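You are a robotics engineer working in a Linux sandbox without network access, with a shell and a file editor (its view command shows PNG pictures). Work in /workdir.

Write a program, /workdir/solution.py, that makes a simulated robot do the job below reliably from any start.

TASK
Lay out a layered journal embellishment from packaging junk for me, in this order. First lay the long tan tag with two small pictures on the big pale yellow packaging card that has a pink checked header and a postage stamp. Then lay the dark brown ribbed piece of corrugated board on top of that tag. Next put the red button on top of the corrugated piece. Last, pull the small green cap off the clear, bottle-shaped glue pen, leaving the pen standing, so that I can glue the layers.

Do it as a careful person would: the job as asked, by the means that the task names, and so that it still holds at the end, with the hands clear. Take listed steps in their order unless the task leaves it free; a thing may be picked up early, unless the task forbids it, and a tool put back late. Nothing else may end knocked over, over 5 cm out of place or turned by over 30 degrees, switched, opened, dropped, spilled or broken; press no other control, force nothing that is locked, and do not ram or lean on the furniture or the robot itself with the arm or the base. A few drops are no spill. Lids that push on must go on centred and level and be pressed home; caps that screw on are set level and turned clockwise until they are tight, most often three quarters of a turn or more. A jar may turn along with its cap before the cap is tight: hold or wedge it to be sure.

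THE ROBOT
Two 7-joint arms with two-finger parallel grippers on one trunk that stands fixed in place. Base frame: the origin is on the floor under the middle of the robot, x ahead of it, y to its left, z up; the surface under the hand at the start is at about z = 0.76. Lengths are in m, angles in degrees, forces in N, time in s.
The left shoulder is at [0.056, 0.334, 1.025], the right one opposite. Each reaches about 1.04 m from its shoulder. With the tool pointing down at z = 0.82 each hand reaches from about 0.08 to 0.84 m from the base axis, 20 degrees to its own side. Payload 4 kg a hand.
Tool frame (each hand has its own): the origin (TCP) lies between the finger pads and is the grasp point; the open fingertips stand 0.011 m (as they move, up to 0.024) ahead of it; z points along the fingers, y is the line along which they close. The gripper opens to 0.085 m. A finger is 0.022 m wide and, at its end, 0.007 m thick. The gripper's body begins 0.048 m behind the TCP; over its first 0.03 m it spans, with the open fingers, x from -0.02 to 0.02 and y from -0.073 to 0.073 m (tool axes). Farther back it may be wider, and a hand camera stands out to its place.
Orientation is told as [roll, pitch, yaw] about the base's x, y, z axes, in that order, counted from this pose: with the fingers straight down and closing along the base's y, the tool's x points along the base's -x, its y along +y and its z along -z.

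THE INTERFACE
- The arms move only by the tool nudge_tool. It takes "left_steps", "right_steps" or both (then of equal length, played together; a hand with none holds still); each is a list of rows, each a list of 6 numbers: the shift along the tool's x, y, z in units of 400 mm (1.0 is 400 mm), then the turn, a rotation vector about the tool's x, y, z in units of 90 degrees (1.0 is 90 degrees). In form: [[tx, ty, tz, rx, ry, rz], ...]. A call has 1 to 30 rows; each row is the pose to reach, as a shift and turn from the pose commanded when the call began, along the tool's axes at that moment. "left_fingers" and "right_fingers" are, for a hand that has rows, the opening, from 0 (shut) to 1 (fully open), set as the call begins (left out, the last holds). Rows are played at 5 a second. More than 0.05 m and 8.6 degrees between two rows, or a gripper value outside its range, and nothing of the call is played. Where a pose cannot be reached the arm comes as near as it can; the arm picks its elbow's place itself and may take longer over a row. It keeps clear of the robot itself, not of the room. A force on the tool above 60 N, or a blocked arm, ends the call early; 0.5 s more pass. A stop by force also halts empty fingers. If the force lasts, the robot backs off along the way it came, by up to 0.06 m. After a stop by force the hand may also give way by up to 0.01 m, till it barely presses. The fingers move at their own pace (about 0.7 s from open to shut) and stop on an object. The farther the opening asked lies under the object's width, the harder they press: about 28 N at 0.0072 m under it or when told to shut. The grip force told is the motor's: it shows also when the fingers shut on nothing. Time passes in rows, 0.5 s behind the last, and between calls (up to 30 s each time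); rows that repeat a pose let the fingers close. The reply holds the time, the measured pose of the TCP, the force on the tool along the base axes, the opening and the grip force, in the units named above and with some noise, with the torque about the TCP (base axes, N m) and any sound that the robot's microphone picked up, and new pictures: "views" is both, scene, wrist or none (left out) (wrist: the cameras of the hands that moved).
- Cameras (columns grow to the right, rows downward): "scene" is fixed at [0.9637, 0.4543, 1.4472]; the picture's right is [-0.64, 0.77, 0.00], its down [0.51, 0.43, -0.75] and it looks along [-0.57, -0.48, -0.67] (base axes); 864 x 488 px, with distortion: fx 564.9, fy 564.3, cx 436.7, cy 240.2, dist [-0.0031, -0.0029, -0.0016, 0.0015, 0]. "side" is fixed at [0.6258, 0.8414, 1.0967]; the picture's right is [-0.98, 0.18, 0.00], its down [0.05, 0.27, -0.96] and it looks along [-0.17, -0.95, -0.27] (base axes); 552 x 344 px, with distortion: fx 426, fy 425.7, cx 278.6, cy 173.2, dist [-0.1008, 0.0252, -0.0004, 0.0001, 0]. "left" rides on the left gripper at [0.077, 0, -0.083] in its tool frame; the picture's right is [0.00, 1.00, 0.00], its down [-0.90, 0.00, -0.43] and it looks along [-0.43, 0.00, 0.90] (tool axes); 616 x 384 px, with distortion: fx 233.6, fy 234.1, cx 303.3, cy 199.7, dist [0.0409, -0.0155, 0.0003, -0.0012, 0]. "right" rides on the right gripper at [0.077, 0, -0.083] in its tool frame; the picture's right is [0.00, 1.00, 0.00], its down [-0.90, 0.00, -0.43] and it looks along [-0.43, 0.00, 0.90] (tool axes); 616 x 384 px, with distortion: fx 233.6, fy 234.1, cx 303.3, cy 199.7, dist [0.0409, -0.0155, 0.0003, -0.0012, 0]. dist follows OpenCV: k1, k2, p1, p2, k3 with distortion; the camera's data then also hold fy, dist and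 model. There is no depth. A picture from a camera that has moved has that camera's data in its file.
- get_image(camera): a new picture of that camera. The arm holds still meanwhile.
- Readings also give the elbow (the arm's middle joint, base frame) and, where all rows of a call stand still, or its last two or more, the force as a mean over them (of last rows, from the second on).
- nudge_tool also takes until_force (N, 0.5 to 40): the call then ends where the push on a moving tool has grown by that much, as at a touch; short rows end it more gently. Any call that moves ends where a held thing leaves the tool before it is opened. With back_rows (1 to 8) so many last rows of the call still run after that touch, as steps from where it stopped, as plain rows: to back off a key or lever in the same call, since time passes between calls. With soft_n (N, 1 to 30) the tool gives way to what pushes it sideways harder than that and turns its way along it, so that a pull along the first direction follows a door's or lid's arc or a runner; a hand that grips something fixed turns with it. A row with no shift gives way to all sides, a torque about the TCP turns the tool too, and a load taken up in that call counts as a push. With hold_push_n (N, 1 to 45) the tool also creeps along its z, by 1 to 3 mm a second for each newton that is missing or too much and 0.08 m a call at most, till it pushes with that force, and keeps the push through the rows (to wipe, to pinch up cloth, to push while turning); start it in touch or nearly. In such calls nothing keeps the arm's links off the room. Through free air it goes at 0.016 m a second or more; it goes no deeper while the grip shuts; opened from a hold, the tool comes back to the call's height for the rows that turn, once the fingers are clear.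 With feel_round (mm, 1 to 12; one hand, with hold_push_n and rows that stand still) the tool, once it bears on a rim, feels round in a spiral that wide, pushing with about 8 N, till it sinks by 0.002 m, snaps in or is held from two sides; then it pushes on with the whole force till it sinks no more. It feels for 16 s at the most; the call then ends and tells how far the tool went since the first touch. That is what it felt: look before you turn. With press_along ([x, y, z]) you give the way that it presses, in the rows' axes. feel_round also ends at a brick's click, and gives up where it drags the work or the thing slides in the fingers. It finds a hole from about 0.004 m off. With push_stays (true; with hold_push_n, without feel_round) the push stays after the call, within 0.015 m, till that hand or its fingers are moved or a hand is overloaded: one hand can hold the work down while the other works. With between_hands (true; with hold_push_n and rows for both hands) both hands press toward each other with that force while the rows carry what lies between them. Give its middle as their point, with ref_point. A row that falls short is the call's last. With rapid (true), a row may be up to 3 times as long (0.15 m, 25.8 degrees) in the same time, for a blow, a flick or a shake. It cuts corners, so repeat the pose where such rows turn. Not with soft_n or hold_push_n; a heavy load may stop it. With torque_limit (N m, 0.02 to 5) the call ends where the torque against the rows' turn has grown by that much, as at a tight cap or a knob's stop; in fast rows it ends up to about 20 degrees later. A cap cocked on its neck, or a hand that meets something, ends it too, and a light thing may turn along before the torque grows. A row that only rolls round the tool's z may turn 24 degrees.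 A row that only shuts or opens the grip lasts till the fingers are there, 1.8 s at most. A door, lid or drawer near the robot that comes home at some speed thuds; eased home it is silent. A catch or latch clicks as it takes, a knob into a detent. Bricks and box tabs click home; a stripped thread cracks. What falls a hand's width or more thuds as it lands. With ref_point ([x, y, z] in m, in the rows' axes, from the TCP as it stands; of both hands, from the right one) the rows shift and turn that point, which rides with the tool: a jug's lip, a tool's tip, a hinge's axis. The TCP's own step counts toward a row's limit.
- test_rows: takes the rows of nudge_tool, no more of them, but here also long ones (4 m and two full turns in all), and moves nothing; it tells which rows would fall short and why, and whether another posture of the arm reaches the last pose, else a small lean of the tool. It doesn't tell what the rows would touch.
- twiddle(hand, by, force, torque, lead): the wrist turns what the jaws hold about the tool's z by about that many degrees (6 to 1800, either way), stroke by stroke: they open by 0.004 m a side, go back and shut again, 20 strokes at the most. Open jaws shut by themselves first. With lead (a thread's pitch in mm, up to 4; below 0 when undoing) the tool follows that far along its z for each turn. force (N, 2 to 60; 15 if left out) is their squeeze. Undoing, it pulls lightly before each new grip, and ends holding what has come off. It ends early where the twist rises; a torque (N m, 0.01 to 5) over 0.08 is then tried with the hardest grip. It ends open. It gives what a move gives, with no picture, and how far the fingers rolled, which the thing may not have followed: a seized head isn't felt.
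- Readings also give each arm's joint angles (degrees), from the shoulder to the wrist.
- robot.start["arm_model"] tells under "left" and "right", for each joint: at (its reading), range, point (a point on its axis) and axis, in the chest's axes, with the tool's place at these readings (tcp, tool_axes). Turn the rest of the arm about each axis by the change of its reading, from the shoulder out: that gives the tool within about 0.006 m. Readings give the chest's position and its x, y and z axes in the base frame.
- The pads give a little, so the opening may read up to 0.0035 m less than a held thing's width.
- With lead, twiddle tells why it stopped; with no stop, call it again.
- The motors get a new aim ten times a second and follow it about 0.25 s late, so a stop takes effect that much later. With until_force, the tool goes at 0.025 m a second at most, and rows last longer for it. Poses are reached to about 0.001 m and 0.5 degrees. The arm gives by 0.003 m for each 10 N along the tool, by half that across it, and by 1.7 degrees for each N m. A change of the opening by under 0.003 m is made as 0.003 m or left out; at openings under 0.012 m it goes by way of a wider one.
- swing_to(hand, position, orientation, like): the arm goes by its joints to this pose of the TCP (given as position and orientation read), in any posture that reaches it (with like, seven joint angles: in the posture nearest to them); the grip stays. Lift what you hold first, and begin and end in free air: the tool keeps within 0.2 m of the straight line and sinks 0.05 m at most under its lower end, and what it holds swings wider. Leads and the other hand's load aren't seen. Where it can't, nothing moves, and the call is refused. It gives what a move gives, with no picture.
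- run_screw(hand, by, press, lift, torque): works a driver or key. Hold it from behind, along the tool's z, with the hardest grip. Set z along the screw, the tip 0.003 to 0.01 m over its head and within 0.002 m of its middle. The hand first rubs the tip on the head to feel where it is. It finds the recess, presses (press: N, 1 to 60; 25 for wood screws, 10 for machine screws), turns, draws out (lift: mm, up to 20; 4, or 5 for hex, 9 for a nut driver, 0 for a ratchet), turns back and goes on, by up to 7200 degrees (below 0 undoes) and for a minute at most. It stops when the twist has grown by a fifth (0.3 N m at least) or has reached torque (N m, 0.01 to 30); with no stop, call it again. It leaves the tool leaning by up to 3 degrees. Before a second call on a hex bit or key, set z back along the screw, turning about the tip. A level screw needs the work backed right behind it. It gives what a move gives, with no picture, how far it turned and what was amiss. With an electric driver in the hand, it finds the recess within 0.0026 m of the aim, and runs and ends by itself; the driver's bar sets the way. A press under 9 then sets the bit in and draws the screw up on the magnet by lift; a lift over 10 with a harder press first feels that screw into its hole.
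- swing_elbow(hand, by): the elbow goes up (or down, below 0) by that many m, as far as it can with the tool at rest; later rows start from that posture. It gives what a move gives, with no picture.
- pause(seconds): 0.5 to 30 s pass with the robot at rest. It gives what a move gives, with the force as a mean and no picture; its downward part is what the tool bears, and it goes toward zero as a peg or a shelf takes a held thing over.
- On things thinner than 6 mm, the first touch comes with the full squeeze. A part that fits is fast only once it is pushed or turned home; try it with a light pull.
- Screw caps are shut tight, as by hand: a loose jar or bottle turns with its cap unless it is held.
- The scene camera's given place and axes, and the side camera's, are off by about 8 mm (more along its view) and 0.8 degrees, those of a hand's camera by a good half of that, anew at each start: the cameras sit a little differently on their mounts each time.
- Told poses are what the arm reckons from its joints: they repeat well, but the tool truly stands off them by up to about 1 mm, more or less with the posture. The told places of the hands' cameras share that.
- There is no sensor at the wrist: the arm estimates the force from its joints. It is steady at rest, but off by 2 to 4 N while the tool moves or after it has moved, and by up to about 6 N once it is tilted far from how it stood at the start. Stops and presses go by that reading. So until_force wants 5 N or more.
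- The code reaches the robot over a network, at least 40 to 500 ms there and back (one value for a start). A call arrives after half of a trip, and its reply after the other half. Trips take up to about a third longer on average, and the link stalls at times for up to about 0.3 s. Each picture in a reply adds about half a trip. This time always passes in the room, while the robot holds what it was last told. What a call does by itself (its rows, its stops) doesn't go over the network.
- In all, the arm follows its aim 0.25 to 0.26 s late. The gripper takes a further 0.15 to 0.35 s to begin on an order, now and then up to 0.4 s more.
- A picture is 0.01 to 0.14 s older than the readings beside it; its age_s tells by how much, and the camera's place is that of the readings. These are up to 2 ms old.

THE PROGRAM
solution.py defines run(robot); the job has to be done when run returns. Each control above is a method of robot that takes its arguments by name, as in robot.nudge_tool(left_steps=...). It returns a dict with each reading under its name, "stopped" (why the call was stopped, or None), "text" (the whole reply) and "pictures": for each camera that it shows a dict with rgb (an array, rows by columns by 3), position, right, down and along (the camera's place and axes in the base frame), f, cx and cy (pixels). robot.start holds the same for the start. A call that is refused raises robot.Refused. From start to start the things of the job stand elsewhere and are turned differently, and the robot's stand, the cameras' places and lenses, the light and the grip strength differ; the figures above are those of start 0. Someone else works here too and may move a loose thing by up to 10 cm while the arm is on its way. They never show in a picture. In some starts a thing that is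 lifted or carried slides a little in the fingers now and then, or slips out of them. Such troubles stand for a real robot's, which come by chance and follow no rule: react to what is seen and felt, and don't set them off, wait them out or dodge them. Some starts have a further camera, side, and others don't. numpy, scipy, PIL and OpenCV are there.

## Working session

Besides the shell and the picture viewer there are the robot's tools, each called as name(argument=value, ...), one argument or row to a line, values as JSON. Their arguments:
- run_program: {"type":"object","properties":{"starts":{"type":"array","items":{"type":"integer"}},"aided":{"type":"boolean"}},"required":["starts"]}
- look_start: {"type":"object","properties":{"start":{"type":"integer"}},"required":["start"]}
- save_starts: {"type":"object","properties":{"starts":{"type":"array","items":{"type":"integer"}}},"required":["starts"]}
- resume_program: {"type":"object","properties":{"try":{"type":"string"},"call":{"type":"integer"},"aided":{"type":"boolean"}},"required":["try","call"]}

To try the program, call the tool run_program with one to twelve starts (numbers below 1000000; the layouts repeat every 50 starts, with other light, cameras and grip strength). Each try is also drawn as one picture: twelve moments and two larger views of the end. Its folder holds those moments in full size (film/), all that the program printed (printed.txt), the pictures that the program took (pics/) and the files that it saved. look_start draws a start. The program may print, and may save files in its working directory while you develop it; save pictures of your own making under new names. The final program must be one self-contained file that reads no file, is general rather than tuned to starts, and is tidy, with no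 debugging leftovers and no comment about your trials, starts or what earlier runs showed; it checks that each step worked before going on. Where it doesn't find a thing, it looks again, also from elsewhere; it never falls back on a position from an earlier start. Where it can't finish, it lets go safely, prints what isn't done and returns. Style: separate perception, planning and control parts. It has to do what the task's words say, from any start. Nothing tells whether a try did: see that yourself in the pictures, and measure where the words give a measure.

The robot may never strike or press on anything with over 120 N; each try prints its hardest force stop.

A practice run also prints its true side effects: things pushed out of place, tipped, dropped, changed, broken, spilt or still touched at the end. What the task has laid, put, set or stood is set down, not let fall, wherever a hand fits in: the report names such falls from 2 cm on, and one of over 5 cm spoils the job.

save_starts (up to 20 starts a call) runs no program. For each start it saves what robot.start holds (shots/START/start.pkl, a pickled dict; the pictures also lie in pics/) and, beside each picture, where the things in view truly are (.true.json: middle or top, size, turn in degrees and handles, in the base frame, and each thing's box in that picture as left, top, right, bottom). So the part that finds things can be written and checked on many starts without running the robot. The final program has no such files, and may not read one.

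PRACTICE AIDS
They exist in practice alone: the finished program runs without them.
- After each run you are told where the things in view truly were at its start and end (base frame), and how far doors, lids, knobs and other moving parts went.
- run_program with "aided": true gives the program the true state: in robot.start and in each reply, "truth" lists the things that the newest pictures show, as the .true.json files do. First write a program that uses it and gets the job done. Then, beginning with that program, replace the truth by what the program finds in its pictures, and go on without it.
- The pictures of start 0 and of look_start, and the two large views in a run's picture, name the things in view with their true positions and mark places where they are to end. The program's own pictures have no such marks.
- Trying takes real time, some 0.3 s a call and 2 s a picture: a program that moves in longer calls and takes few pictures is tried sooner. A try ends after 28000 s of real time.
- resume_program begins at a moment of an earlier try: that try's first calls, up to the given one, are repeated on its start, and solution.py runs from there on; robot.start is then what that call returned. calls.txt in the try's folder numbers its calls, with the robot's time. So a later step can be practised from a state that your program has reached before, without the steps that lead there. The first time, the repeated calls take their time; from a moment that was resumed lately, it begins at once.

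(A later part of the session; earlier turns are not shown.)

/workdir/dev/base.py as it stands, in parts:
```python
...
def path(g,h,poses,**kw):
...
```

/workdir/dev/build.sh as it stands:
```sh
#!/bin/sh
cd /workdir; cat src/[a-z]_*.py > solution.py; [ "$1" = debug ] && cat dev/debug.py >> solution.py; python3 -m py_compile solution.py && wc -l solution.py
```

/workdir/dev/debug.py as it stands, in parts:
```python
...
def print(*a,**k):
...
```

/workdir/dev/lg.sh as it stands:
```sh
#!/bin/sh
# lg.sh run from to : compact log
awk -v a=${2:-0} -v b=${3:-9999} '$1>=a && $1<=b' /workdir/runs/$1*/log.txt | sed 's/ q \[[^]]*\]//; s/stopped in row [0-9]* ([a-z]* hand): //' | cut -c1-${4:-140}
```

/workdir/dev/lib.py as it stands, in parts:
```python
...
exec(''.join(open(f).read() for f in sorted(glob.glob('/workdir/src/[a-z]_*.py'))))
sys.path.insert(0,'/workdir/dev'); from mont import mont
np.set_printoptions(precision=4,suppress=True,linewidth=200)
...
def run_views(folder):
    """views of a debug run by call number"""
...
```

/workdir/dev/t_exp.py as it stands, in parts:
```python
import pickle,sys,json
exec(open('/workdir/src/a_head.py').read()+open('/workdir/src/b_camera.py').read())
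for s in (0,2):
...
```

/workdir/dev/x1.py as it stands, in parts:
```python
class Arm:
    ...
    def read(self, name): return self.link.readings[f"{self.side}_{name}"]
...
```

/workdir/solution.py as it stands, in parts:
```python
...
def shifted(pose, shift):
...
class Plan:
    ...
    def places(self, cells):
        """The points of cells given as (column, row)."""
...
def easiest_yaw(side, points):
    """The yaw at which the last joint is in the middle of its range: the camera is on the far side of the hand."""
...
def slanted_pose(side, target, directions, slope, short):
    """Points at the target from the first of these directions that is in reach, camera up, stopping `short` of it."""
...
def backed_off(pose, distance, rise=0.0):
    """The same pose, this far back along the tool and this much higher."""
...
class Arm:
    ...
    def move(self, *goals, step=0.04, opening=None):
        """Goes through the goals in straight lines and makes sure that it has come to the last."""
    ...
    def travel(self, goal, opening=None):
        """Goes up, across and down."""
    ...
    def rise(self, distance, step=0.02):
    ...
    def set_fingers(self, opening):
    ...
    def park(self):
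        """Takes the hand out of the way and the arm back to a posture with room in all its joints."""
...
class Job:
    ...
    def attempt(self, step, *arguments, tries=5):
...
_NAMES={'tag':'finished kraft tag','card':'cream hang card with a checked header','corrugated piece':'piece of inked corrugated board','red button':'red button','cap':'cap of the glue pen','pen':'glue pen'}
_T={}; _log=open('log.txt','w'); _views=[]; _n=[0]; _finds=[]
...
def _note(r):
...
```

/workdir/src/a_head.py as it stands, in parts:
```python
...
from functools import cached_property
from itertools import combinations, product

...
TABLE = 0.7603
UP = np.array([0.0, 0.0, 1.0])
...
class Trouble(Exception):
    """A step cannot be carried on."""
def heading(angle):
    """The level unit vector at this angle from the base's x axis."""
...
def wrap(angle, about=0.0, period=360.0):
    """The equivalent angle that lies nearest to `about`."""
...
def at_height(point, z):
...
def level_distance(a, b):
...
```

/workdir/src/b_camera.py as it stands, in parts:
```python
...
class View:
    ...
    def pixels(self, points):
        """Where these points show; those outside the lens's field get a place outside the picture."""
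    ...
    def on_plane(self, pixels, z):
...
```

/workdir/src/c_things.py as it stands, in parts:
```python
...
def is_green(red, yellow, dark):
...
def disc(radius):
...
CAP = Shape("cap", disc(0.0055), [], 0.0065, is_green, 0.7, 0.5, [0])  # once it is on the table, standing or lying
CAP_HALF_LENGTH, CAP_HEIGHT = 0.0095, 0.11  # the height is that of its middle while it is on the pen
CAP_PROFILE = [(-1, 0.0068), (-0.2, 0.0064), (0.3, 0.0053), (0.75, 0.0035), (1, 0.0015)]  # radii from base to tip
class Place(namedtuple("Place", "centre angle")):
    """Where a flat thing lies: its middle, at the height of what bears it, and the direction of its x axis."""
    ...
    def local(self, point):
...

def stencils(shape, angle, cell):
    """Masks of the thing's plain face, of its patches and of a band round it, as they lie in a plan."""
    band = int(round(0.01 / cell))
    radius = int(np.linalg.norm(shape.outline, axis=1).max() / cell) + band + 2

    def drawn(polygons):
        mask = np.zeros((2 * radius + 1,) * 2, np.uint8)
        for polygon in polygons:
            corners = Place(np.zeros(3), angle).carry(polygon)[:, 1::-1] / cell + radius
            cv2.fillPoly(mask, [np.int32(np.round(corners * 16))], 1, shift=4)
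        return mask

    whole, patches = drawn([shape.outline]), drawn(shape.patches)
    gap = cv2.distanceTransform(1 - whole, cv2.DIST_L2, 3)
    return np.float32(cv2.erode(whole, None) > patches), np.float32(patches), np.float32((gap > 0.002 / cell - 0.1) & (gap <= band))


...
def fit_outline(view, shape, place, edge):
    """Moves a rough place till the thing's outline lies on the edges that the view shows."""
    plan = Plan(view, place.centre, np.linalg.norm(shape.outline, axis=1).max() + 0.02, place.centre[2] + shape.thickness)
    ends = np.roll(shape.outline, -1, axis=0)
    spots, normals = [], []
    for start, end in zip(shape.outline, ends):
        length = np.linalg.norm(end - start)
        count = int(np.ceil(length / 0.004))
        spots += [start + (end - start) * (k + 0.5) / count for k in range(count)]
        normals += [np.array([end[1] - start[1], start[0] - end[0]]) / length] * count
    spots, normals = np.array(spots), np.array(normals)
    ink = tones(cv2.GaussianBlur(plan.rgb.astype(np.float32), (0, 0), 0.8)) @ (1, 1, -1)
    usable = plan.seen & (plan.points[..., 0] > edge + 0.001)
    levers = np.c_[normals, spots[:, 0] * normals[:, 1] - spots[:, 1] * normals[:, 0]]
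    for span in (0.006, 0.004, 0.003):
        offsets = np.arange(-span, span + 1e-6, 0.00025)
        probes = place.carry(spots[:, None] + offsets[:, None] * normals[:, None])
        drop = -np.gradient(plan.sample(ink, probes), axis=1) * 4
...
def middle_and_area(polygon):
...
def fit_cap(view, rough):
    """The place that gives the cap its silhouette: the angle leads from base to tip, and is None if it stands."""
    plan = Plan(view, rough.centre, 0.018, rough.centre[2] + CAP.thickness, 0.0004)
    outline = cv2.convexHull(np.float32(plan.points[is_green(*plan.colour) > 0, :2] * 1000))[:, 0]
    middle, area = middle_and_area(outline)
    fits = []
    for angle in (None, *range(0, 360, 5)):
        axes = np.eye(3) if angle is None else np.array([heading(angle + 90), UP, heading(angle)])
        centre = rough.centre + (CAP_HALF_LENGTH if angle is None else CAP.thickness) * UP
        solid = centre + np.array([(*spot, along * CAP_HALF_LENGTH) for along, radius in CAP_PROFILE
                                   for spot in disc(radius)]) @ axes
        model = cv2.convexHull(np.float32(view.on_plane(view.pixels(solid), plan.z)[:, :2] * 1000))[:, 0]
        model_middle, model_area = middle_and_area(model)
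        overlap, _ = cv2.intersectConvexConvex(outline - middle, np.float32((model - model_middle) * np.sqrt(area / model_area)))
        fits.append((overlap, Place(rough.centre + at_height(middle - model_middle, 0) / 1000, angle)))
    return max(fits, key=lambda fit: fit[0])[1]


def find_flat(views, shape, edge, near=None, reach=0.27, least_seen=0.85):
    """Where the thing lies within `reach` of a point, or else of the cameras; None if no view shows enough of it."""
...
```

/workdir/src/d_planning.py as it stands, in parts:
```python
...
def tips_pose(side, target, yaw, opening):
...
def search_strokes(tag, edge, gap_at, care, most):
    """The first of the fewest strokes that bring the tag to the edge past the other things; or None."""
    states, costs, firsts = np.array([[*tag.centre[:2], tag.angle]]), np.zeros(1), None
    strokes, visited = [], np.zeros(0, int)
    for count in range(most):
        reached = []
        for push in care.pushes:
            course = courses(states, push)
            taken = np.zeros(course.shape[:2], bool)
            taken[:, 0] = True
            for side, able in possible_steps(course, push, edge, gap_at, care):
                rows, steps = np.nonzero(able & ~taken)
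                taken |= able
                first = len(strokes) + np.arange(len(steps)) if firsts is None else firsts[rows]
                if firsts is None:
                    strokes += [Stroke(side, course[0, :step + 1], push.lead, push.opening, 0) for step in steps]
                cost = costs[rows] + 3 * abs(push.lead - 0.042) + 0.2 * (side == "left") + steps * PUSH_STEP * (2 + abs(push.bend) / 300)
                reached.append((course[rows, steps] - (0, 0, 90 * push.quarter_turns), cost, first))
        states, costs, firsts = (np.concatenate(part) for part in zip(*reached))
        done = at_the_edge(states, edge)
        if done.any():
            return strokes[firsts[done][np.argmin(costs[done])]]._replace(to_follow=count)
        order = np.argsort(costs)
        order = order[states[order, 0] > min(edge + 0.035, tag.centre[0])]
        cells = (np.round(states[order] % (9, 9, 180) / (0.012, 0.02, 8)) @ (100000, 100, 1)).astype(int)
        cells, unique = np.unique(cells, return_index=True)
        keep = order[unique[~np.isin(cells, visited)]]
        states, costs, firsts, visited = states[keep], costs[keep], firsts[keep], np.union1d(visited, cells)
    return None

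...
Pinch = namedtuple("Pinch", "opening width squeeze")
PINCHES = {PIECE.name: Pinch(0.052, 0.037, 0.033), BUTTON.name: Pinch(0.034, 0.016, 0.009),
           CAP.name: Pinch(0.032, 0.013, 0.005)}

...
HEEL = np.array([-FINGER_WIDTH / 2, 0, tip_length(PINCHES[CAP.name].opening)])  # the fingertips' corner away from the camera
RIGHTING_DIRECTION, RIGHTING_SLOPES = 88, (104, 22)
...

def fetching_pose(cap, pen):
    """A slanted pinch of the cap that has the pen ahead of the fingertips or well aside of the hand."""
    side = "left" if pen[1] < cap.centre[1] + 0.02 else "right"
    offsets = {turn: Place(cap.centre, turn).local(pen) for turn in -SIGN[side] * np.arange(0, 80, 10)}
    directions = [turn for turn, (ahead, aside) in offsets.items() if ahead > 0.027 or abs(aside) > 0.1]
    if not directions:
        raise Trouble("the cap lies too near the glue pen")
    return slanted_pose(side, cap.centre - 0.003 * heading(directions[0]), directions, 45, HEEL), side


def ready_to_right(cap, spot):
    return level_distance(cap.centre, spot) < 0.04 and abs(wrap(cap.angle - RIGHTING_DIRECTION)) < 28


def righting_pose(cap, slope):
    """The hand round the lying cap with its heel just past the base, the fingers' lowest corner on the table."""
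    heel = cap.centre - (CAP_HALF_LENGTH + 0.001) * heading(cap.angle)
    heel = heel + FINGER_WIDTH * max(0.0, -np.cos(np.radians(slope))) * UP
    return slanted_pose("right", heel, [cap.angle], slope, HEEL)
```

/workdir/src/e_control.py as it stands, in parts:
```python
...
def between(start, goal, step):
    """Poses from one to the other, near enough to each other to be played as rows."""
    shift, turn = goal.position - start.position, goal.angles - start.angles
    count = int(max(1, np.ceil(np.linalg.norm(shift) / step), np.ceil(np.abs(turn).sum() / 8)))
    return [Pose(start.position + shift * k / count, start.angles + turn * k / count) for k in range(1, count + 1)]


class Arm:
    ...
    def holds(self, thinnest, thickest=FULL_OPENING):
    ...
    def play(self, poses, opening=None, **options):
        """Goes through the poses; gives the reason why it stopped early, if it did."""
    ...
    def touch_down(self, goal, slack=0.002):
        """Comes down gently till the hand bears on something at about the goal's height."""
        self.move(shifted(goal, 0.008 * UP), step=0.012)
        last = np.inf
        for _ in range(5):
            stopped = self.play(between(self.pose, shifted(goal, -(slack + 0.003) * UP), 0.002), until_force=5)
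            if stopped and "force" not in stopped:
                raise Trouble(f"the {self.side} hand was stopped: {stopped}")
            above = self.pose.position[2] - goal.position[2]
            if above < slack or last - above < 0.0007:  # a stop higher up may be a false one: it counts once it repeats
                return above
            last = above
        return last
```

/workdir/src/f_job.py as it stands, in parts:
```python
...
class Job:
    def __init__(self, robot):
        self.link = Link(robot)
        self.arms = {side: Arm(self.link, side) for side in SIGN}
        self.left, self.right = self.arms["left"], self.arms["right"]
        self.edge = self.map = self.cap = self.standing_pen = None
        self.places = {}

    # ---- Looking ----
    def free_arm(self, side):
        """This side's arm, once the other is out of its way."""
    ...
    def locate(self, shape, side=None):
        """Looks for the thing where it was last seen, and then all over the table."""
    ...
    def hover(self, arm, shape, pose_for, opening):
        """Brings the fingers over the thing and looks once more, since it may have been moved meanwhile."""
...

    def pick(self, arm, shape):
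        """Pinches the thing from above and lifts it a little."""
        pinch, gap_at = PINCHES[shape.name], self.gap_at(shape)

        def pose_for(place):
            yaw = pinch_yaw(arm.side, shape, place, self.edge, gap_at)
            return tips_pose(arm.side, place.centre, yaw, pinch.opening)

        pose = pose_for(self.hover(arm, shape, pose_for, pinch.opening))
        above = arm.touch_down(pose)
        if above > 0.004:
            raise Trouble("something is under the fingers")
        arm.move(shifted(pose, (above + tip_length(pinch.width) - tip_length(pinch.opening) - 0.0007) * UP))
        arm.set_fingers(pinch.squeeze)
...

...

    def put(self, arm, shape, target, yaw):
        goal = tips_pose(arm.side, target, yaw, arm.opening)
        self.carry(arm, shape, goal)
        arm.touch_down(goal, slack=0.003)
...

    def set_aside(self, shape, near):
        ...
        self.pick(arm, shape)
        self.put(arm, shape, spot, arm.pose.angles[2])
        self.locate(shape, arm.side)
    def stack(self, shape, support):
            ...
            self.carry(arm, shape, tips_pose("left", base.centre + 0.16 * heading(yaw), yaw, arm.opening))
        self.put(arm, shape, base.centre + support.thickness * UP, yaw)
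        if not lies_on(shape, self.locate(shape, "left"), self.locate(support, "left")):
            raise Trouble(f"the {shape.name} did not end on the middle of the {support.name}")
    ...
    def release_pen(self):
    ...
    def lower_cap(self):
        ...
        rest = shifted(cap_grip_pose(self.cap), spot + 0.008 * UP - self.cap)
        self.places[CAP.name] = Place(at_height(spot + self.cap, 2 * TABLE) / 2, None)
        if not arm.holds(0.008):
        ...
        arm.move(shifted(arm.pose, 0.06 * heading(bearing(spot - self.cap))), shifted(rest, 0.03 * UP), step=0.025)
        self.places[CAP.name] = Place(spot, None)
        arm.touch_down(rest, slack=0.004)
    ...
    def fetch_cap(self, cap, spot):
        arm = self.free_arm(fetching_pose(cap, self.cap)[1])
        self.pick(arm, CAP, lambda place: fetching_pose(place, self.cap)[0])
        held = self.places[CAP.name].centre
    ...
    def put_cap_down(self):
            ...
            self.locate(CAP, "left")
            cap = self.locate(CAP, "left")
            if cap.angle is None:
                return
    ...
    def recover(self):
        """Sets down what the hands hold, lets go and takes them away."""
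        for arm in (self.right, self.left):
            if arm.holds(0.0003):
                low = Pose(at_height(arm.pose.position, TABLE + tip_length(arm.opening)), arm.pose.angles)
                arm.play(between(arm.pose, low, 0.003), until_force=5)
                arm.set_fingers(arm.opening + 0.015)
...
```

```bash
cd /workdir && cat > dev/sub.py <<'E'
def sub(p,pairs):
    p='/workdir/'+p; s=open(p).read()
    for a,b in pairs:
        assert s.count(a)==1,(p,a,s.count(a))
        s=s.replace(a,b)
    open(p,'w').write(s)
E
python3 - <<'E'
import sys; sys.path.insert(0,'/workdir/dev'); from sub import sub
sub('src/c_things.py',[
('''def stencils(''','''class Upright(Place):
    """Where the cap stands on its base."""


def stencils('''),
('''silhouette: the angle leads from base to tip, and is None if it stands."""''','''silhouette: it stands, or lies with its tip in the direction of the angle."""'''),
('''    for angle in (None, *range(0, 360, 5)):
        axes = np.eye(3) if angle is None else np.array([heading(angle + 90), UP, heading(angle)])
        centre = rough.centre + (CAP_HALF_LENGTH if angle is None else CAP.thickness) * UP
        solid = centre + np.array([(*spot, along * CAP_HALF_LENGTH) for along, radius in CAP_PROFILE
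                                   for spot in disc(radius)]) @ axes
        model = cv2.convexHull(np.float32(view.on_plane(view.pixels(solid), plan.z)[:, :2] * 1000))[:, 0]
        model_middle, model_area = middle_and_area(model)
        overlap, _ = cv2.intersectConvexConvex(outline - middle, np.float32((model - model_middle) * np.sqrt(area / model_area)))
        fits.append((overlap, Place(rough.centre + at_height(middle - model_middle, 0) / 1000, angle)))
''','''    for kind, angle in [(Upright, 0)] + [(Place, angle) for angle in range(0, 360, 5)]:
        axes = np.eye(3) if kind is Upright else np.array([heading(angle + 90), UP, heading(angle)])
        points = rough.centre + (CAP_HALF_LENGTH if kind is Upright else CAP.thickness) * UP + solid @ axes
        model = hull(view.on_plane(view.pixels(points), plan.z))
        model_middle, model_area = middle_and_area(model)
        model = np.float32((model - model_middle) * np.sqrt(area / model_area))
        overlap, _ = cv2.intersectConvexConvex(outline - middle, model)
        fits.append((overlap, kind(rough.centre + at_height(middle - model_middle, 0) / 1000, angle)))
'''),
('''    outline = cv2.convexHull(np.float32(plan.points[is_green(*plan.colour) > 0, :2] * 1000))[:, 0]
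''','''    solid = np.array([(*spot, along * CAP_HALF_LENGTH) for along, radius in CAP_PROFILE for spot in disc(radius)])

    def hull(points):
        return cv2.convexHull(np.float32((points - rough.centre)[:, :2] * 1000))[:, 0]

    outline = hull(plan.points[is_green(*plan.colour) > 0])
'''),
])
sub('src/d_planning.py',[
('''def fetching_pose(cap, pen):
    """A slanted pinch of the cap that has the pen ahead of the fingertips or well aside of the hand."""
    side = "left" if pen[1] < cap.centre[1] + 0.02 else "right"
''','''def fetching_pose(side, cap, pen):
    """A slanted pinch of the cap that has the pen ahead of the fingertips or well aside of the hand."""
'''),
("directions, 45, HEEL), side","directions, 45, HEEL)"),
('''def ready_to_right(cap, spot):
    return level_distance(cap.centre, spot) < 0.04 and abs(wrap(cap.angle - RIGHTING_DIRECTION)) < 28
''','''def ready_to_right(cap, spot):
    return level_distance(cap.centre, spot) < 0.04 and abs(wrap(cap.angle - RIGHTING_DIRECTION)) < 25
'''),
('''    heel = cap.centre - (CAP_HALF_LENGTH + 0.001)''','''    if abs(wrap(cap.angle - RIGHTING_DIRECTION)) > 40:
        raise Trouble("the cap has turned away")
    heel = cap.centre - (CAP_HALF_LENGTH + 0.001)'''),
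])
sub('src/f_job.py',[
('''    def pick(self, arm, shape):
        """Pinches the thing from above and lifts it a little."""''','''    def pick(self, arm, shape, pose_for=None):
        """Pinches the thing, from above unless `pose_for` gives another pose for its place, and lifts it a little."""'''),
('''        def pose_for(place):
            yaw = pinch_yaw''','''        def from_above(place):
            yaw = pinch_yaw'''),
('''        pose = pose_for(self.hover(''','''        pose_for = pose_for or from_above
        pose = pose_for(self.hover('''),
('''    def put(self, arm, shape, target, yaw):
        goal = tips_pose(arm.side, target, yaw, arm.opening)
''','''    def put(self, arm, shape, target, goal):
        """Sets the held thing down at the target, which the hand does in the pose `goal`."""
'''),
("self.put(arm, shape, spot, arm.pose.angles[2])","self.put(arm, shape, spot, tips_pose(arm.side, spot, arm.pose.angles[2], arm.opening))"),
("        self.put(arm, shape, base.centre + support.thickness * UP, yaw)\n","        top = base.centre + support.thickness * UP\n        self.put(arm, shape, top, tips_pose(\"left\", top, yaw, arm.opening))\n"),
("Place(at_height(spot + self.cap, 2 * TABLE) / 2, None)","Place(at_height((spot + self.cap) / 2, TABLE), 0.0)"),
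("Place(spot, None)","Upright(spot, 0.0)"),
('''        arm = self.free_arm(fetching_pose(cap, self.cap)[1])
        self.pick(arm, CAP, lambda place: fetching_pose(place, self.cap)[0])''','''        arm = self.free_arm("left" if cap.centre[1] > self.cap[1] - 0.01 else "right")
        self.pick(arm, CAP, lambda place: fetching_pose(arm.side, place, self.cap))'''),
('''            cap = self.locate(CAP, "left")
            if cap.angle is None:''','''            cap = self.locate(CAP, "left")  # now from straight above
            if isinstance(cap, Upright):'''),
('''        for arm in (self.right, self.left):
            if arm.holds(0.0003):''','''        for arm in (self.right, self.left):
            if arm is self.left and self.standing_pen:
                self.release_pen()
            elif arm.holds(0.0003):'''),
])
E
grep -n "def recover" -A14 src/f_job.py
cat > dev/t_cap2.py <<'E'
exec(open('/workdir/dev/lib.py').read())
for f in sorted(glob.glob('runs/02[23]_*')):
    V=run_views(f)
    for n,v in V.items():
        t=v.T.get('cap of the glue pen')
        if not t or t['centre'][2]>0.78: continue
        c=np.array(t['centre']); t0=time.time()
        p=find_flat([v],CAP,0.3,at_height(c,TABLE)+(0.03,0.02,0),0.14,0.75)
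        print(f[-7:],n,t['yaw'],t['tilt'],p and (type(p).__name__,p.angle,np.round((p.centre-c)[:2]*1000,1)),'obl %.0f'%np.degrees(np.arctan2(level_distance(c,v.position),v.position[2]-c[2])),'%.2f'%(time.time()-t0))
    # false finds
    for n,v in V.items():
        p=find_flat([v],CAP,0.3); t=v.T.get('cap of the glue pen')
        if p and (not t or level_distance(p.centre,t['centre'])>0.01): print('   FALSE',f[-7:],n,p, t and t['centre'])
E
python3 dev/t_cap2.py 2>&1 | awk '!s[$1 $3 $4 $5 $6 $7]++' | head -50
```

```text
383:    def recover(self):
384-        """Sets down what the hands hold, lets go and takes them away."""
385-        for arm in (self.right, self.left):
386-            if arm is self.left and self.standing_pen:
387-                self.release_pen()
388-            elif arm.holds(0.0003):
389-                low = Pose(at_height(arm.pose.position, TABLE + tip_length(arm.opening)), arm.pose.angles)
390-                arm.play(between(arm.pose, low, 0.003), until_force=5)
391-                arm.set_fingers(arm.opening + 0.015)
392-            arm.play(between(arm.pose, backed_off(arm.pose, 0.05), 0.01))
393-            arm.park()
394-
395-    def attempt(self, step, *arguments, tries=5):
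396-        for left_over in reversed(range(tries)):
397-            try:
_start0 160 -113.0 0 None obl 44 0.11
_start0 164 -113.0 0 ('Upright', 0, array([-1.2, -1. ])) obl 39 0.13
_start0 165 -113.0 0 ('Upright', 0, array([-1.5, -0.9])) obl 39 0.14
   FALSE _start0 24 Upright(centre=array([0.7447, 0.0466, 0.7603]), angle=0) [0.735, 0.031, 0.871]
   FALSE _start0 72 Place(centre=array([ 0.7513, -0.0726,  0.7603]), angle=325) [0.735, 0.031, 0.871]
   FALSE _start0 74 Place(centre=array([ 0.7512, -0.0723,  0.7603]), angle=330) [0.735, 0.031, 0.871]
   FALSE _start0 135 Upright(centre=array([0.7623, 0.0412, 0.7603]), angle=0) [0.736, 0.031, 0.871]
   FALSE _start0 140 Upright(centre=array([0.7642, 0.0632, 0.7603]), angle=0) [0.736, 0.031, 0.871]
_start2 146 -110.0 0 None obl 42 0.05
_start2 150 -110.0 0 ('Upright', 0, array([ 0.2, -0.6])) obl 39 0.08
   FALSE _start2 24 Upright(centre=array([0.7466, 0.0448, 0.7603]), angle=0) [0.735, 0.031, 0.871]
   FALSE _start2 26 Upright(centre=array([0.7817, 0.072 , 0.7603]), angle=0) [0.735, 0.031, 0.871]
   FALSE _start2 54 Place(centre=array([ 0.7513, -0.0694,  0.7603]), angle=15) [0.735, 0.031, 0.871]
   FALSE _start2 56 Place(centre=array([ 0.7515, -0.0695,  0.7603]), angle=15) [0.735, 0.031, 0.871]
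   FALSE _start2 121 Upright(centre=array([0.7645, 0.0381, 0.7603]), angle=0) [0.736, 0.03, 0.871]
_start5 159 108.0 95 ('Place', 195, array([-0.4,  0.5])) obl 29 0.13
_start5 161 108.0 95 ('Place', 195, array([-0.3,  0.6])) obl 29 0.14
   FALSE _start5 24 Upright(centre=array([ 0.8167, -0.0286,  0.7603]), angle=0) [0.785, -0.019, 0.871]
   FALSE _start5 26 Upright(centre=array([ 0.8504, -0.0017,  0.7603]), angle=0) [0.785, -0.019, 0.871]
   FALSE _start5 63 Place(centre=array([ 0.8016, -0.1222,  0.7603]), angle=330) [0.785, -0.019, 0.871]
   FALSE _start5 65 Place(centre=array([ 0.8018, -0.1222,  0.7603]), angle=330) [0.785, -0.019, 0.871]
   FALSE _start5 130 Upright(centre=array([ 0.827 , -0.019 ,  0.7603]), angle=0) [0.786, -0.019, 0.871]
   FALSE _start6 26 Upright(centre=array([0.8528, 0.1463, 0.7603]), angle=0) [0.785, 0.081, 0.871]
start10 174 -113.0 0 None obl 46 0.07
start10 178 -113.0 0 ('Upright', 0, array([-0.1, -2.2])) obl 42 0.10
start10 179 -113.0 0 ('Upright', 0, array([ 0.2, -2. ])) obl 41 0.09
   FALSE start10 26 Place(centre=array([0.8593, 0.1476, 0.7603]), angle=40) [0.785, 0.081, 0.871]
   FALSE start10 63 Place(centre=array([ 0.8022, -0.022 ,  0.7603]), angle=10) [0.785, 0.081, 0.871]
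   FALSE start10 66 Place(centre=array([ 0.8022, -0.0222,  0.7603]), angle=10) [0.785, 0.081, 0.871]
   FALSE start10 149 Upright(centre=array([0.8228, 0.0868, 0.7603]), angle=0) [0.786, 0.081, 0.871]
_start3 227 -113.0 0 None obl 43 0.10
_start3 231 -113.0 0 ('Upright', 0, array([-1.8, -1.8])) obl 40 0.15
_start3 234 -113.0 0 ('Upright', 0, array([-1.9, -1.9])) obl 40 0.14
   FALSE _start3 24 Upright(centre=array([0.8174, 0.0452, 0.7603]), angle=0) [0.785, 0.031, 0.871]
   FALSE _start3 26 Upright(centre=array([0.8535, 0.0737, 0.7603]), angle=0) [0.785, 0.031, 0.871]
   FALSE _start3 135 Place(centre=array([ 0.7994, -0.0712,  0.7603]), angle=15) [0.785, 0.031, 0.871]
   FALSE _start3 137 Place(centre=array([ 0.7994, -0.0712,  0.7603]), angle=15) [0.785, 0.031, 0.871]
   FALSE _start3 202 Upright(centre=array([0.8243, 0.0351, 0.7603]), angle=0) [0.786, 0.031, 0.871]
_start6 160 -112.0 0 None obl 45 0.08
_start6 164 -112.0 0 ('Upright', 0, array([ 1.7, -0.1])) obl 40 0.14
   FALSE _start6 24 Upright(centre=array([0.8184, 0.1182, 0.7603]), angle=0) [0.785, 0.081, 0.871]
   FALSE _start6 26 Upright(centre=array([0.8518, 0.1451, 0.7603]), angle=0) [0.785, 0.081, 0.871]
   FALSE _start6 72 Place(centre=array([ 0.8043, -0.0205,  0.7603]), angle=5) [0.785, 0.081, 0.871]
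   FALSE _start6 74 Place(centre=array([ 0.8048, -0.02  ,  0.7603]), angle=0) [0.785, 0.081, 0.871]
   FALSE _start6 135 Upright(centre=array([0.8201, 0.0865, 0.7603]), angle=0) [0.786, 0.081, 0.871]
_start7 158 -112.0 0 None obl 44 0.10
_start7 162 -112.0 0 ('Upright', 0, array([0.3, 0.5])) obl 41 0.15
_start7 163 -112.0 0 ('Upright', 0, array([0.4, 0.8])) obl 41 0.15
   FALSE _start7 24 Upright(centre=array([0.8921, 0.048 , 0.7603]), angle=0) [0.835, 0.031, 0.871]
   FALSE _start7 64 Place(centre=array([ 0.8526, -0.0715,  0.7603]), angle=190) [0.835, 0.031, 0.871]
```

```bash
cd /workdir && python3 dev/t_cap2.py 2>&1 | grep FALSE | grep -v "0.871\]\|0.89[0-9]\]" | head; dev/lg.sh 023_start7 122 131 110; cat > dev/e11.py <<'E'

def run(robot):
    _note(robot.start); _n[0]=0
    job=Job(robot)
    for a in job.arms.values(): a.yaw_guide=easiest_yaw(a.side,a.pose.position)
    job.attempt(job.survey); job.attempt(job.pull_cap)
    r=job.right
    def cap():
        t=_T['cap of the glue pen']; return t['centre'],t['yaw'],t['tilt']
    def go():
        t0=job.link.readings['time_s']
        try: job.attempt(job.put_cap_down)
        except Trouble as t: print('FAILED',t)
        print('RESULT',cap(),_T['glue pen']['centre'],'%.0fs'%(job.link.readings['time_s']-t0))
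    r.move(shifted(r.pose,0.07*heading(180))); r.set_fingers(0.03)
    go()
    for dx,dy,h,pitch in CASES:
        c=np.array(cap()[0])
        if cap()[2]>20: break
        g=slanted_pose('right',c+0.004*UP,(55,45),45,0.017*UP)
        job.free_arm('right').travel(backed_off(g,0.05,0.02),0.035); r.move(g,step=0.008); r.set_fingers(0.004); r.rise(0.04)
        t=at_height(job.cap+(dx,dy,0),TABLE+h)
        r.move(slanted_pose('right',t,(35,),45+pitch,0.017*UP),step=0.02); r.set_fingers(0.03); r.move(backed_off(r.pose,0.05,0.03)); r.park()
        job.places['cap']=Place(at_height(job.cap+(-0.1,0,0),TABLE),0.0)
        go()
CASES=[(-0.04,0.0,0.04,-20),(-0.13,0.01,0.05,30),(-0.2,-0.03,0.08,-25)]
E
dev/build.sh debug; cat dev/e11.py >> solution.py
```

```text
122 t266 set_fingers<put<stack l [0.7665, 0.1374, 0.7903] [2, 4, -173] Fz 0.8 w 0.0266 0.0 
122       ~ piece of inked [0.769, 0.144, 0.764] -71.0 1 [0.761, 0.766]
123 t267 move<rise<put l [0.7665, 0.1369, 0.8201] [2, 4, -173] Fz -1.8 w 0.0266 0.0 
124 t270 move<travel<look_over l [0.7233, 0.1498, 0.9165] [0, 1, 164] Fz 0.3 w 0.085 0.0 
125    find red button 0.14 [0.766, 0.138, 0.766] 1 err [-2.0, -1.4] 0.0
126 t272 move<travel<look_over l [0.7233, 0.1496, 0.9165] [0, 1, 164] Fz 0.6 w 0.085 0.1 
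127    find corrugated piece 0.14 [0.768, 0.139, 0.763] 7 err [-1.6, 1.9] 0.0
127 >> Done: putting the red button on the piece.
128 t274 move<travel<views_from l [0.722, 0.1497, 0.9963] [0, 1, 165] Fz -0.5 w 0.085 0.0 
129 t277 move<travel<views_from l [0.6327, 0.0071, 1.0069] [-2, 2, 100] Fz 0.2 w 0.085 0.2 
131 t279 move<travel<views_from l [0.7297, 0.097, 1.0008] [-8, 5, 100] Fz -0.4 w 0.085 0.0 
1449 solution.py
```

resume_program(
  try="023_start7",
  call=127,
  aided=true,
)

```text
start 7: the program ran to its end; ended at 1006 s after 352 calls; force stops 0; side effects: none; picture: runs/024_start7/film.png
truly, at the start (base frame, m): finished kraft tag middle [0.532, -0.2, 0.761], turned 56.0 degrees; cream hang card with a checked header middle [0.777, 0.145, 0.762], turned -85.0 degrees; piece of inked corrugated board middle [0.558, -0.068, 0.761], turned -62.0 degrees; red button middle [0.611, 0.058, 0.761], turned 123.0 degrees; glue pen middle [0.836, 0.032, 0.818], turned -116.0 degrees; blue button middle [0.565, 0.27, 0.761], turned -90.0 degrees; strip of white gauze middle [0.695, -0.28, 0.761], its own corners [[0.673, -0.21, 0.761], [0.681, -0.355, 0.76], [0.717, -0.353, 0.76], [0.707, -0.207, 0.762]], 96% lying open; blue side tab of the game carton middle [0.767, 0.269, 0.772], turned to -0.0 degrees (shut -5.0, open 150.0); barcode flap of the game carton middle [0.739, 0.352, 0.772], turned to -0.0 degrees (shut -5.0, open 150.0); cap of the glue pen middle [0.835, 0.031, 0.871], turned -116.0 degrees; plain white card middle [0.803, 0.157, 0.76], turned -97.0 degrees; short white slip of paper middle [0.65, -0.45, 0.76], its own corners [[0.641, -0.439, 0.76], [0.657, -0.461, 0.76], [0.662, -0.458, 0.76], [0.662, -0.458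, 0.76]], 100% lying open; stapler arm middle [0.78, -0.028, 0.774], turned to -0.0 degrees (shut 0.0, open 7.0); windmill postage stamp middle [0.853, 0.177, 0.763], turned -86.0 degrees; staple magazine middle [0.777, -0.05, 0.774], turned to -0.0 degrees (shut 0.0, open 4.0); strip of peeled liner middle [0.8, -0.18, 0.76], turned -90.0 degrees
truly, at the end (base frame, m): finished kraft tag middle [0.763, 0.138, 0.762], turned -174.0 degrees; cream hang card with a checked header middle [0.778, 0.143, 0.762], turned -85.0 degrees; piece of inked corrugated board middle [0.769, 0.143, 0.764], turned -71.0 degrees; red button middle [0.768, 0.138, 0.767], turned 157.0 degrees; glue pen middle [0.836, 0.028, 0.818], turned -113.0 degrees; cap of the glue pen middle [0.571, 0.029, 0.769], turned 112.0 degrees; stapler arm middle [0.735, -0.047, 0.774], turned to -0.0 degrees (shut 0.0, open 7.0); blue button middle [0.565, 0.27, 0.761], turned -90.0 degrees; staple magazine middle [0.734, -0.069, 0.774], turned to -0.0 degrees (shut 0.0, open 4.0); rose-gold stapler middle [0.736, -0.08, 0.774], turned 16.0 degrees; plain white card middle [0.803, 0.156, 0.76], turned -97.0 degrees; brown kraft card middle [0.811, -0.04, 0.76], turned -56.0 degrees; aged tan card middle [0.839, 0.033, 0.761], turned -134.0 degrees; short white slip of paper middle [0.65, -0.45, 0.76], its own corners [[0.641, -0.439, 0.76], [0.657, -0.461, 0.76], [0.662, -0.458, 0.76], [0.662, -0.458, 0.76]], 100% lying open; blue side tab of the game carton middle [0.766, 0.269, 0.771], turned to -0.4 degrees (shut -5.0, open 150.0); strip of tape backing middle [0.862, 0.02, 0.762], its own corners [[0.852, 0.031, 0.763], [0.865, 0.006, 0.762], [0.872, 0.008, 0.762], [0.857, 0.035, 0.763]], 100%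 lying open
truly, parts that move: blue side tab of the game carton turns from -5 (shut) to 150 (open) degrees: -0 at the start, -0.4 to -0 on the way, -0.4 at the end; barcode flap of the game carton turns from -5 (shut) to 150 (open) degrees: -0 at the start, -0.8 to -0 on the way, -0.8 at the end; stapler arm turns from 0 (shut) to 7 (open) degrees: -0 at the start, -0 to -0 on the way, -0 at the end; staple magazine turns from 0 (shut) to 4 (open) degrees: -0 at the start, -0 to 0.5 on the way, -0 at the end; punch lever turns from 0 (shut) to 22 (open) degrees: -0 at the start, -0 to -0 on the way, -0 at the end
Trouble: the cap slipped out.
Trouble: the right hand fell short: out of reach.
Trouble: the right hand fell short: out of reach.
Trouble: the right hand fell short: stopped in row 10 (right hand): the held thing left the tool; the commanded pose is now the measured one.
RESULT ([0.571, -0.012, 0.769], -158.0, 0) [0.836, 0.028, 0.818] 238s
RESULT ([0.799, 0.029, 0.77], -174.0, 2) [0.836, 0.028, 0.818] 6s
RESULT ([0.571, -0.013, 0.769], -104.0, 0) [0.836, 0.028, 0.818] 151s
Trouble: the right hand fell short: stopped in row 6 (right hand): the held thing left the tool; the commanded pose is now the measured one.
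RESULT ([0.571, 0.029, 0.769], 112.0, 0) [0.836, 0.028, 0.818] 136s
```

```bash
cd /workdir && dev/lg.sh 024 50 200 128 | grep -v "park\|travel<look\|recover" | sed 's/<attempt//; s/ Fz [-0-9.]*//' | head -105
```

```text
 55    likeness 0.95733642578125
 60    find cap 0.14 [0.8, 0.007, 0.76] 60 err [0.8, 1.4] 60.0
 62    find cap 0.14 [0.8, 0.007, 0.76] 60 err [0.8, 1.5] 60.0
 65 t432 move<travel<hover r [0.7888, 0.0061, 0.8506] [0, 45, -180] w 0.0853 0.1 
 66 t433 move<travel<hover r [0.7882, 0.0079, 0.8143] [0, 45, -180] w 0.0853 0.0 
 67    find cap 0.04 [0.799, 0.006, 0.76] 60 err [-0.3, 0.3] 60.0
 68 t435 set_fingers<hover<pick r [0.788, 0.0076, 0.8145] [0, 45, -180] w 0.032 0.1 
 69 t436 move<touch_down<pick r [0.7877, 0.01, 0.8048] [0, 46, 180] w 0.0328 1.1 
 69       ~ rose-gold stap [0.78, -0.064, 0.774] 11.0 90 [0.76, 0.788]
 70 t437 move<touch_down<pick r [0.788, 0.0101, 0.8047] [0, 46, 180] w 0.0328 1.4 
 70 >> Trouble: the right hand fell short: out of reach.
 71       ~ rose-gold stap [0.76, -0.071, 0.774] 14.0 90 [0.76, 0.788]
 77    find cap 0.14 [0.8, 0.007, 0.76] 60 err [0.1, 1.4] 60.0
 79    find cap 0.14 [0.8, 0.007, 0.76] 60 err [0.5, 1.4] 60.0
 82 t472 move<travel<hover r [0.7873, 0.008, 0.8502] [0, 45, 180] w 0.0853 0.1 
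 83 t473 move<travel<hover r [0.7889, 0.007, 0.8169] [0, 45, -180] w 0.0853 0.0 
 84    find cap 0.04 [0.798, 0.006, 0.76] 60 err [-2.1, 0.4] 60.0
 85 t476 set_fingers<hover<pick r [0.7876, 0.0087, 0.8142] [0, 45, -180] w 0.0324 0.1 
 86 t477 move<touch_down<pick r [0.7878, 0.0088, 0.8052] [-1, 46, 180] w 0.0328 0.8 
 87 t478 move<touch_down<pick r [0.7881, 0.0092, 0.8048] [0, 46, -180] w 0.0335 2.2 
 87 >> Trouble: the right hand fell short: out of reach.
 88       ~ rose-gold stap [0.736, -0.08, 0.774] 17.0 90 [0.76, 0.788]
 94    find cap 0.14 [0.8, 0.007, 0.76] 60 err [0.1, 1.1] 60.0
 96    find cap 0.14 [0.8, 0.007, 0.76] 60 err [0.4, 1.2] 60.0
 99 t513 move<travel<hover r [0.7874, 0.0088, 0.8529] [0, 45, 180] w 0.0853 0.0 
100 t514 move<travel<hover r [0.7893, 0.0071, 0.8147] [0, 45, -180] w 0.0853 0.0 
101    find cap 0.04 [0.799, 0.006, 0.76] 60 err [-0.6, 0.0] 60.0
102 t516 set_fingers<hover<pick r [0.7888, 0.0071, 0.8147] [0, 45, -180] w 0.0317 0.0 
103 t517 move<touch_down<pick r [0.7878, 0.006, 0.7929] [0, 45, -180] w 0.0317 0.0 
104 t519 touch_down<pick<fetch_cap r [0.7878, 0.0069, 0.784] [0, 45, 180] w 0.0317 0.1 the force on the tool changed by a
105 t520 move<pick<fetch_cap r [0.7879, 0.0049, 0.7842] [0, 45, 180] w 0.0313 0.0 
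106 t521 set_fingers<pick<fetch_cap r [0.7879, 0.0043, 0.785] [0, 45, 180] w 0.018 23.0 
107 t523 move<rise<pick r [0.7883, 0.0048, 0.8026] [0, 45, 180] w 0.018 22.7 
107       ~ cap of the glu [0.801, 0.006, 0.784] 128.0 96 [0.774, 0.793]
108 t525 move<carry<put r [0.5757, -0.0019, 0.8032] [0, 45, 180] w 0.0047 0.1 the held thing left the tool; the commanded
108       ~ cap of the glu [0.642, -0.01, 0.765] 168.0 95 [0.756, 0.775]
108 >> Trouble: the right hand fell short: the held thing left the tool; the commanded pose is now the measured one.
115    find cap 0.14 [0.642, -0.009, 0.76] 80 err [-0.0, 1.3] 80.0
117    find cap 0.14 [0.643, -0.009, 0.76] 80 err [0.5, 1.4] 80.0
120 t556 move<travel<hover r [0.6412, -0.0081, 0.8143] [0, 0, -100] w 0.0853 0.0 
121    find cap 0.04 [0.642, -0.008, 0.76] 80 err [-0.2, 2.4] 80.0
122 t558 set_fingers<hover<pick r [0.6412, -0.0081, 0.8144] [0, 0, -100] w 0.032 0.0 
123 t559 move<touch_down<pick r [0.6422, -0.0075, 0.7912] [0, 0, -100] w 0.032 0.1 
124 t562 touch_down<pick<turn_cap r [0.6417, -0.0072, 0.7831] [0, 0, -100] w 0.032 0.4 the force on the tool changed by a
125 t562 move<pick<turn_cap r [0.6416, -0.0079, 0.7831] [0, 0, -100] w 0.032 0.2 
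126 t564 set_fingers<pick<turn_cap r [0.642, -0.0078, 0.7839] [0, 0, -100] w 0.0133 13.7 
127 t565 move<rise<pick r [0.6413, -0.0076, 0.8014] [0, 0, -100] w 0.0133 13.4 
127       ~ cap of the glu [0.641, -0.009, 0.784] 170.0 97 [0.774, 0.793]
128 t566 move<carry<put r [0.5707, 0.0001, 0.8028] [0, 0, -92] w 0.0133 13.5 
128       ~ cap of the glu [0.571, -0.001, 0.785] 178.0 97 [0.776, 0.794]
129 t567 move<touch_down<put r [0.5704, 0.0008, 0.7905] [0, 0, -92] w 0.0133 14.0 
129       ~ cap of the glu [0.571, -0.001, 0.773] 178.0 97 [0.764, 0.782]
130 t569 touch_down<put<turn_cap r [0.5713, -0.0004, 0.7843] [0, 0, -92] w 0.0133 13.6 the force on the tool changed by a
130       ~ cap of the glu [0.571, -0.002, 0.766] 178.0 97 [0.757, 0.776]
131 t570 move<rise<put r [0.5713, -0.0004, 0.7843] [0, 0, -92] w 0.0133 13.4 
132 t571 set_fingers<put<turn_cap r [0.5714, -0.0006, 0.7851] [0, 0, -92] w 0.0241 0.0 
133 t573 move<rise<put r [0.5714, -0.0003, 0.8146] [0, 0, -92] w 0.0241 0.0 
137    find cap 0.14 [0.572, -0.001, 0.76] 90 err [0.3, 1.5] -90.0
139    find cap 0.14 [0.572, -0.002, 0.76] 90 err [0.3, 1.5] -90.0
142 t594 move<travel<hover r [0.5738, 0.0043, 0.8161] [0, -14, -90] w 0.0853 0.1 
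143    find cap 0.04 [0.571, 0.0, 0.76] 90 err [-0.5, 3.1] -90.0
144 t596 set_fingers<hover<pick r [0.5736, 0.0037, 0.8154] [0, -14, -90] w 0.0317 0.0 
145 t597 move<touch_down<pick r [0.571, 0.0059, 0.7933] [0, -14, -90] w 0.0317 0.0 
146 t599 touch_down<pick<right_cap r [0.5715, 0.0061, 0.7851] [0, -14, -90] w 0.0317 0.0 the force on the tool changed by
147 t600 move<pick<right_cap r [0.5716, 0.0062, 0.7851] [0, -14, -90] w 0.0317 0.0 
148 t601 set_fingers<pick<right_cap r [0.5713, 0.0066, 0.7861] [0, -14, -90] w 0.0119 14.1 
149 t603 move<rise<pick r [0.5721, 0.0059, 0.8037] [0, -14, -90] w 0.0119 13.9 
149       ~ cap of the glu [0.572, -0.003, 0.784] -179.0 96 [0.774, 0.793]
150 t606 move<right_cap<put_cap_down r [0.5709, -0.0279, 0.7976] [0, 68, -90] w 0.0119 13.6 
150       ~ cap of the glu [0.571, -0.009, 0.786] -159.0 14 [0.774, 0.797]
151 t607 move<touch_down<right_cap r [0.5717, -0.027, 0.7859] [0, 68, -90] w 0.0119 13.8 
151       ~ cap of the glu [0.572, -0.009, 0.774] -159.0 14 [0.763, 0.785]
152 t609 touch_down<right_cap<put_cap_down r [0.5709, -0.0282, 0.781] [0, 68, -90] w 0.0119 13.5 the force on the tool ch
152       ~ cap of the glu [0.571, -0.011, 0.77] -158.0 4 [0.76, 0.779]
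153 t610 set_fingers<right_cap<put_cap_down r [0.571, -0.0282, 0.7811] [0, 68, -90] w 0.0302 0.1 
153       ~ cap of the glu [0.571, -0.012, 0.769] -158.0 0 [0.76, 0.779]
154 t613 move<right_cap<put_cap_down r [0.5707, -0.0648, 0.876] [0, 68, -90] w 0.0302 0.0 
158    find cap 0.14 [0.571, -0.01, 0.76] 0 err [-0.2, 2.1] 0.0
160    find cap 0.14 [0.571, -0.01, 0.76] 0 err [0.1, 1.6] 0.0
160 >> RESULT ([0.571, -0.012, 0.769], -158.0, 0) [0.836, 0.028, 0.818] 238s
163 t634 move<travel<run r [0.545, -0.051, 0.8395] [0, 45, -125] w 0.0353 0.0 
164 t637 move<run<<module> r [0.5639, -0.0224, 0.7845] [0, 45, -125] w 0.0353 0.1 
165 t638 set_fingers<run<<module> r [0.5638, -0.0225, 0.7848] [0, 45, -125] w 0.0115 14.7 
166 t639 move<rise<run r [0.5638, -0.0223, 0.8249] [0, 45, -125] w 0.0115 14.5 
166       ~ cap of the glu [0.572, -0.012, 0.809] -154.0 2 [0.8, 0.819]
167 t642 move<run<<module> r [0.7835, 0.0199, 0.8074] [0, 65, -146] w 0.0115 14.0 
167       ~ cap of the glu [0.798, 0.03, 0.798] -176.0 21 [0.786, 0.809]
168 t644 set_fingers<run<<module> r [0.7829, 0.0189, 0.8076] [0, 65, -145] w 0.0295 0.1 
168       ~ cap of the glu [0.799, 0.029, 0.77] -174.0 2 [0.76, 0.78]
169 t645 move<run<<module> r [0.7456, -0.0068, 0.859] [0, 65, -145] w 0.0295 0.0 
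173    find cap 0.14 [0.8, 0.03, 0.76] 0 err [1.3, 0.9] 0.0
175    find cap 0.14 [0.799, 0.03, 0.76] 0 err [0.3, 1.3] 0.0
175 >> RESULT ([0.799, 0.029, 0.77], -174.0, 2) [0.836, 0.028, 0.818] 6s
178 t674 move<travel<run r [0.7715, -0.0093, 0.8423] [0, 45, -125] w 0.0349 0.1 
179 t676 move<run<<module> r [0.7926, 0.0186, 0.7857] [0, 45, -125] w 0.0349 0.0 
180 t678 set_fingers<run<<module> r [0.7926, 0.0186, 0.7856] [0, 45, -125] w 0.0119 16.7 
181 t679 move<rise<run r [0.7922, 0.0186, 0.8254] [0, 45, -125] w 0.0119 17.1 
181       ~ cap of the glu [0.8, 0.028, 0.81] -175.0 1 [0.8, 0.819]
182 t681 move<run<<module> r [0.7011, 0.036, 0.8274] [0, 15, -145] w 0.0119 16.6 
182       ~ cap of the glu [0.704, 0.037, 0.808] 161.0 29 [0.795, 0.821]
183 t683 set_fingers<run<<module> r [0.7012, 0.0367, 0.8269] [0, 15, -145] w 0.0299 0.1 
183       ~ cap of the glu [0.697, 0.037, 0.765] 66.0 95 [0.756, 0.775]
184 t684 move<run<<module> r [0.6905, 0.0293, 0.9053] [0, 15, -145] w 0.0299 0.0 
188    find cap 0.14 [0.698, 0.038, 0.76] 350 err [0.8, 1.5] -10.0
190    find cap 0.14 [0.698, 0.039, 0.76] 350 err [0.7, 1.5] -10.0
```

```bash
cd /workdir && python3 - <<'E'
import sys; sys.path.insert(0,'/workdir/dev'); from sub import sub
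s=open('src/d_planning.py').read()
a=s.index('def fetching_pose'); b=s.index('def ready_to_right')
s=s[:a]+'''def fetching_directions(cap, pen):
    """The directions for a slanted pinch of the cap that have the pen ahead of the fingertips or well aside."""
    offsets = {turn: Place(cap.centre, turn).local(pen) for turn in (-10, 20, -35, 45, -60, 70)}
    return [turn for turn, (ahead, aside) in offsets.items() if ahead > 0.027 or abs(aside) > 0.1]


def fetching_pose(side, cap, direction):
    return slanted_pose(side, cap.centre - 0.003 * heading(direction), [direction], 45, HEEL)


'''+s[b:]
s=s.replace("Pinch(0.032, 0.013, 0.005)","Pinch(0.029, 0.013, 0.004)")
open('src/d_planning.py','w').write(s)
sub('src/f_job.py',[
('''        arm = self.free_arm("left" if cap.centre[1] > self.cap[1] - 0.01 else "right")
        self.pick(arm, CAP, lambda place: fetching_pose(arm.side, place, self.cap))
''','''        """Brings the cap out from beside the pen, each time from another direction in case something is in the way."""
        directions = fetching_directions(cap, self.cap)
        if not directions:
            raise Trouble("the cap lies too near the glue pen")
        direction = directions[next(self.fetches) % len(directions)]
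        arm = self.free_arm("left" if direction < 0 else "right")
        self.pick(arm, CAP, lambda place: fetching_pose(arm.side, place, direction))
'''),
("        self.places = {}\n","        self.places, self.fetches = {}, count()\n"),
('''            arm.play(between(arm.pose, backed_off(arm.pose, 0.05), 0.01))
''','''            eased = shifted(arm.pose, 0.015 * UP)
            arm.play(between(arm.pose, eased, 0.005) + between(eased, backed_off(eased, 0.05), 0.01))
'''),
])
sub('src/a_head.py',[("import combinations, product","import combinations, count, product")])
sub('src/e_control.py',[
('''        self.move(shifted(goal, 0.008 * UP), step=0.012)
''','''        stopped = self.play(between(self.pose, shifted(goal, 0.008 * UP), 0.005), until_force=10)
        if stopped:
            raise Trouble(f"the {self.side} hand did not get down: {stopped}")
'''),
("    count = int(max(1,","    rows = int(max(1,"),
("shift * k / count, start.angles + turn * k / count) for k in range(1, count + 1)]","shift * k / rows, start.angles + turn * k / rows) for k in range(1, rows + 1)]"),
])
sub('src/c_things.py',[("count = int(np.ceil(length / 0.004))","parts = int(np.ceil(length / 0.004))"),("(k + 0.5) / count for k in range(count)]","(k + 0.5) / parts for k in range(parts)]"),("/ length] * count","/ length] * parts")])
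sub('src/d_planning.py',[("for count in range(most)","for made in range(most)"),("to_follow=count","to_follow=made")])
E
cat > dev/e12.py <<'E'

_tl=tag_landing; OFF=[(-0.06,0.0,0),(-0.115,0.01,15),(-0.03,0.04,-10)]
def tag_landing(card):
    e,d=_tl(card)
    if OFF: e=e+OFF[0][0]*heading(d)+OFF[0][1]*heading(d+90); d=d+OFF[0][2]
    return e,d
_gt=Job.grip_tag
def _g(self):
    if getattr(self,'n',0) and OFF: OFF.pop(0)
    self.n=1; print('GRIP; card',_T[_NAMES['card']]['centre'],_T[_NAMES['card']]['yaw']); return _gt(self)
Job.grip_tag=_g
def run(robot):
    _note(robot.start); _n[0]=0
    job=Job(robot); job.attempt(job.survey); job.attempt(job.lay_tag,tries=8)
E
dev/build.sh debug; cat dev/e12.py >> solution.py
```

```text
1458 solution.py
```

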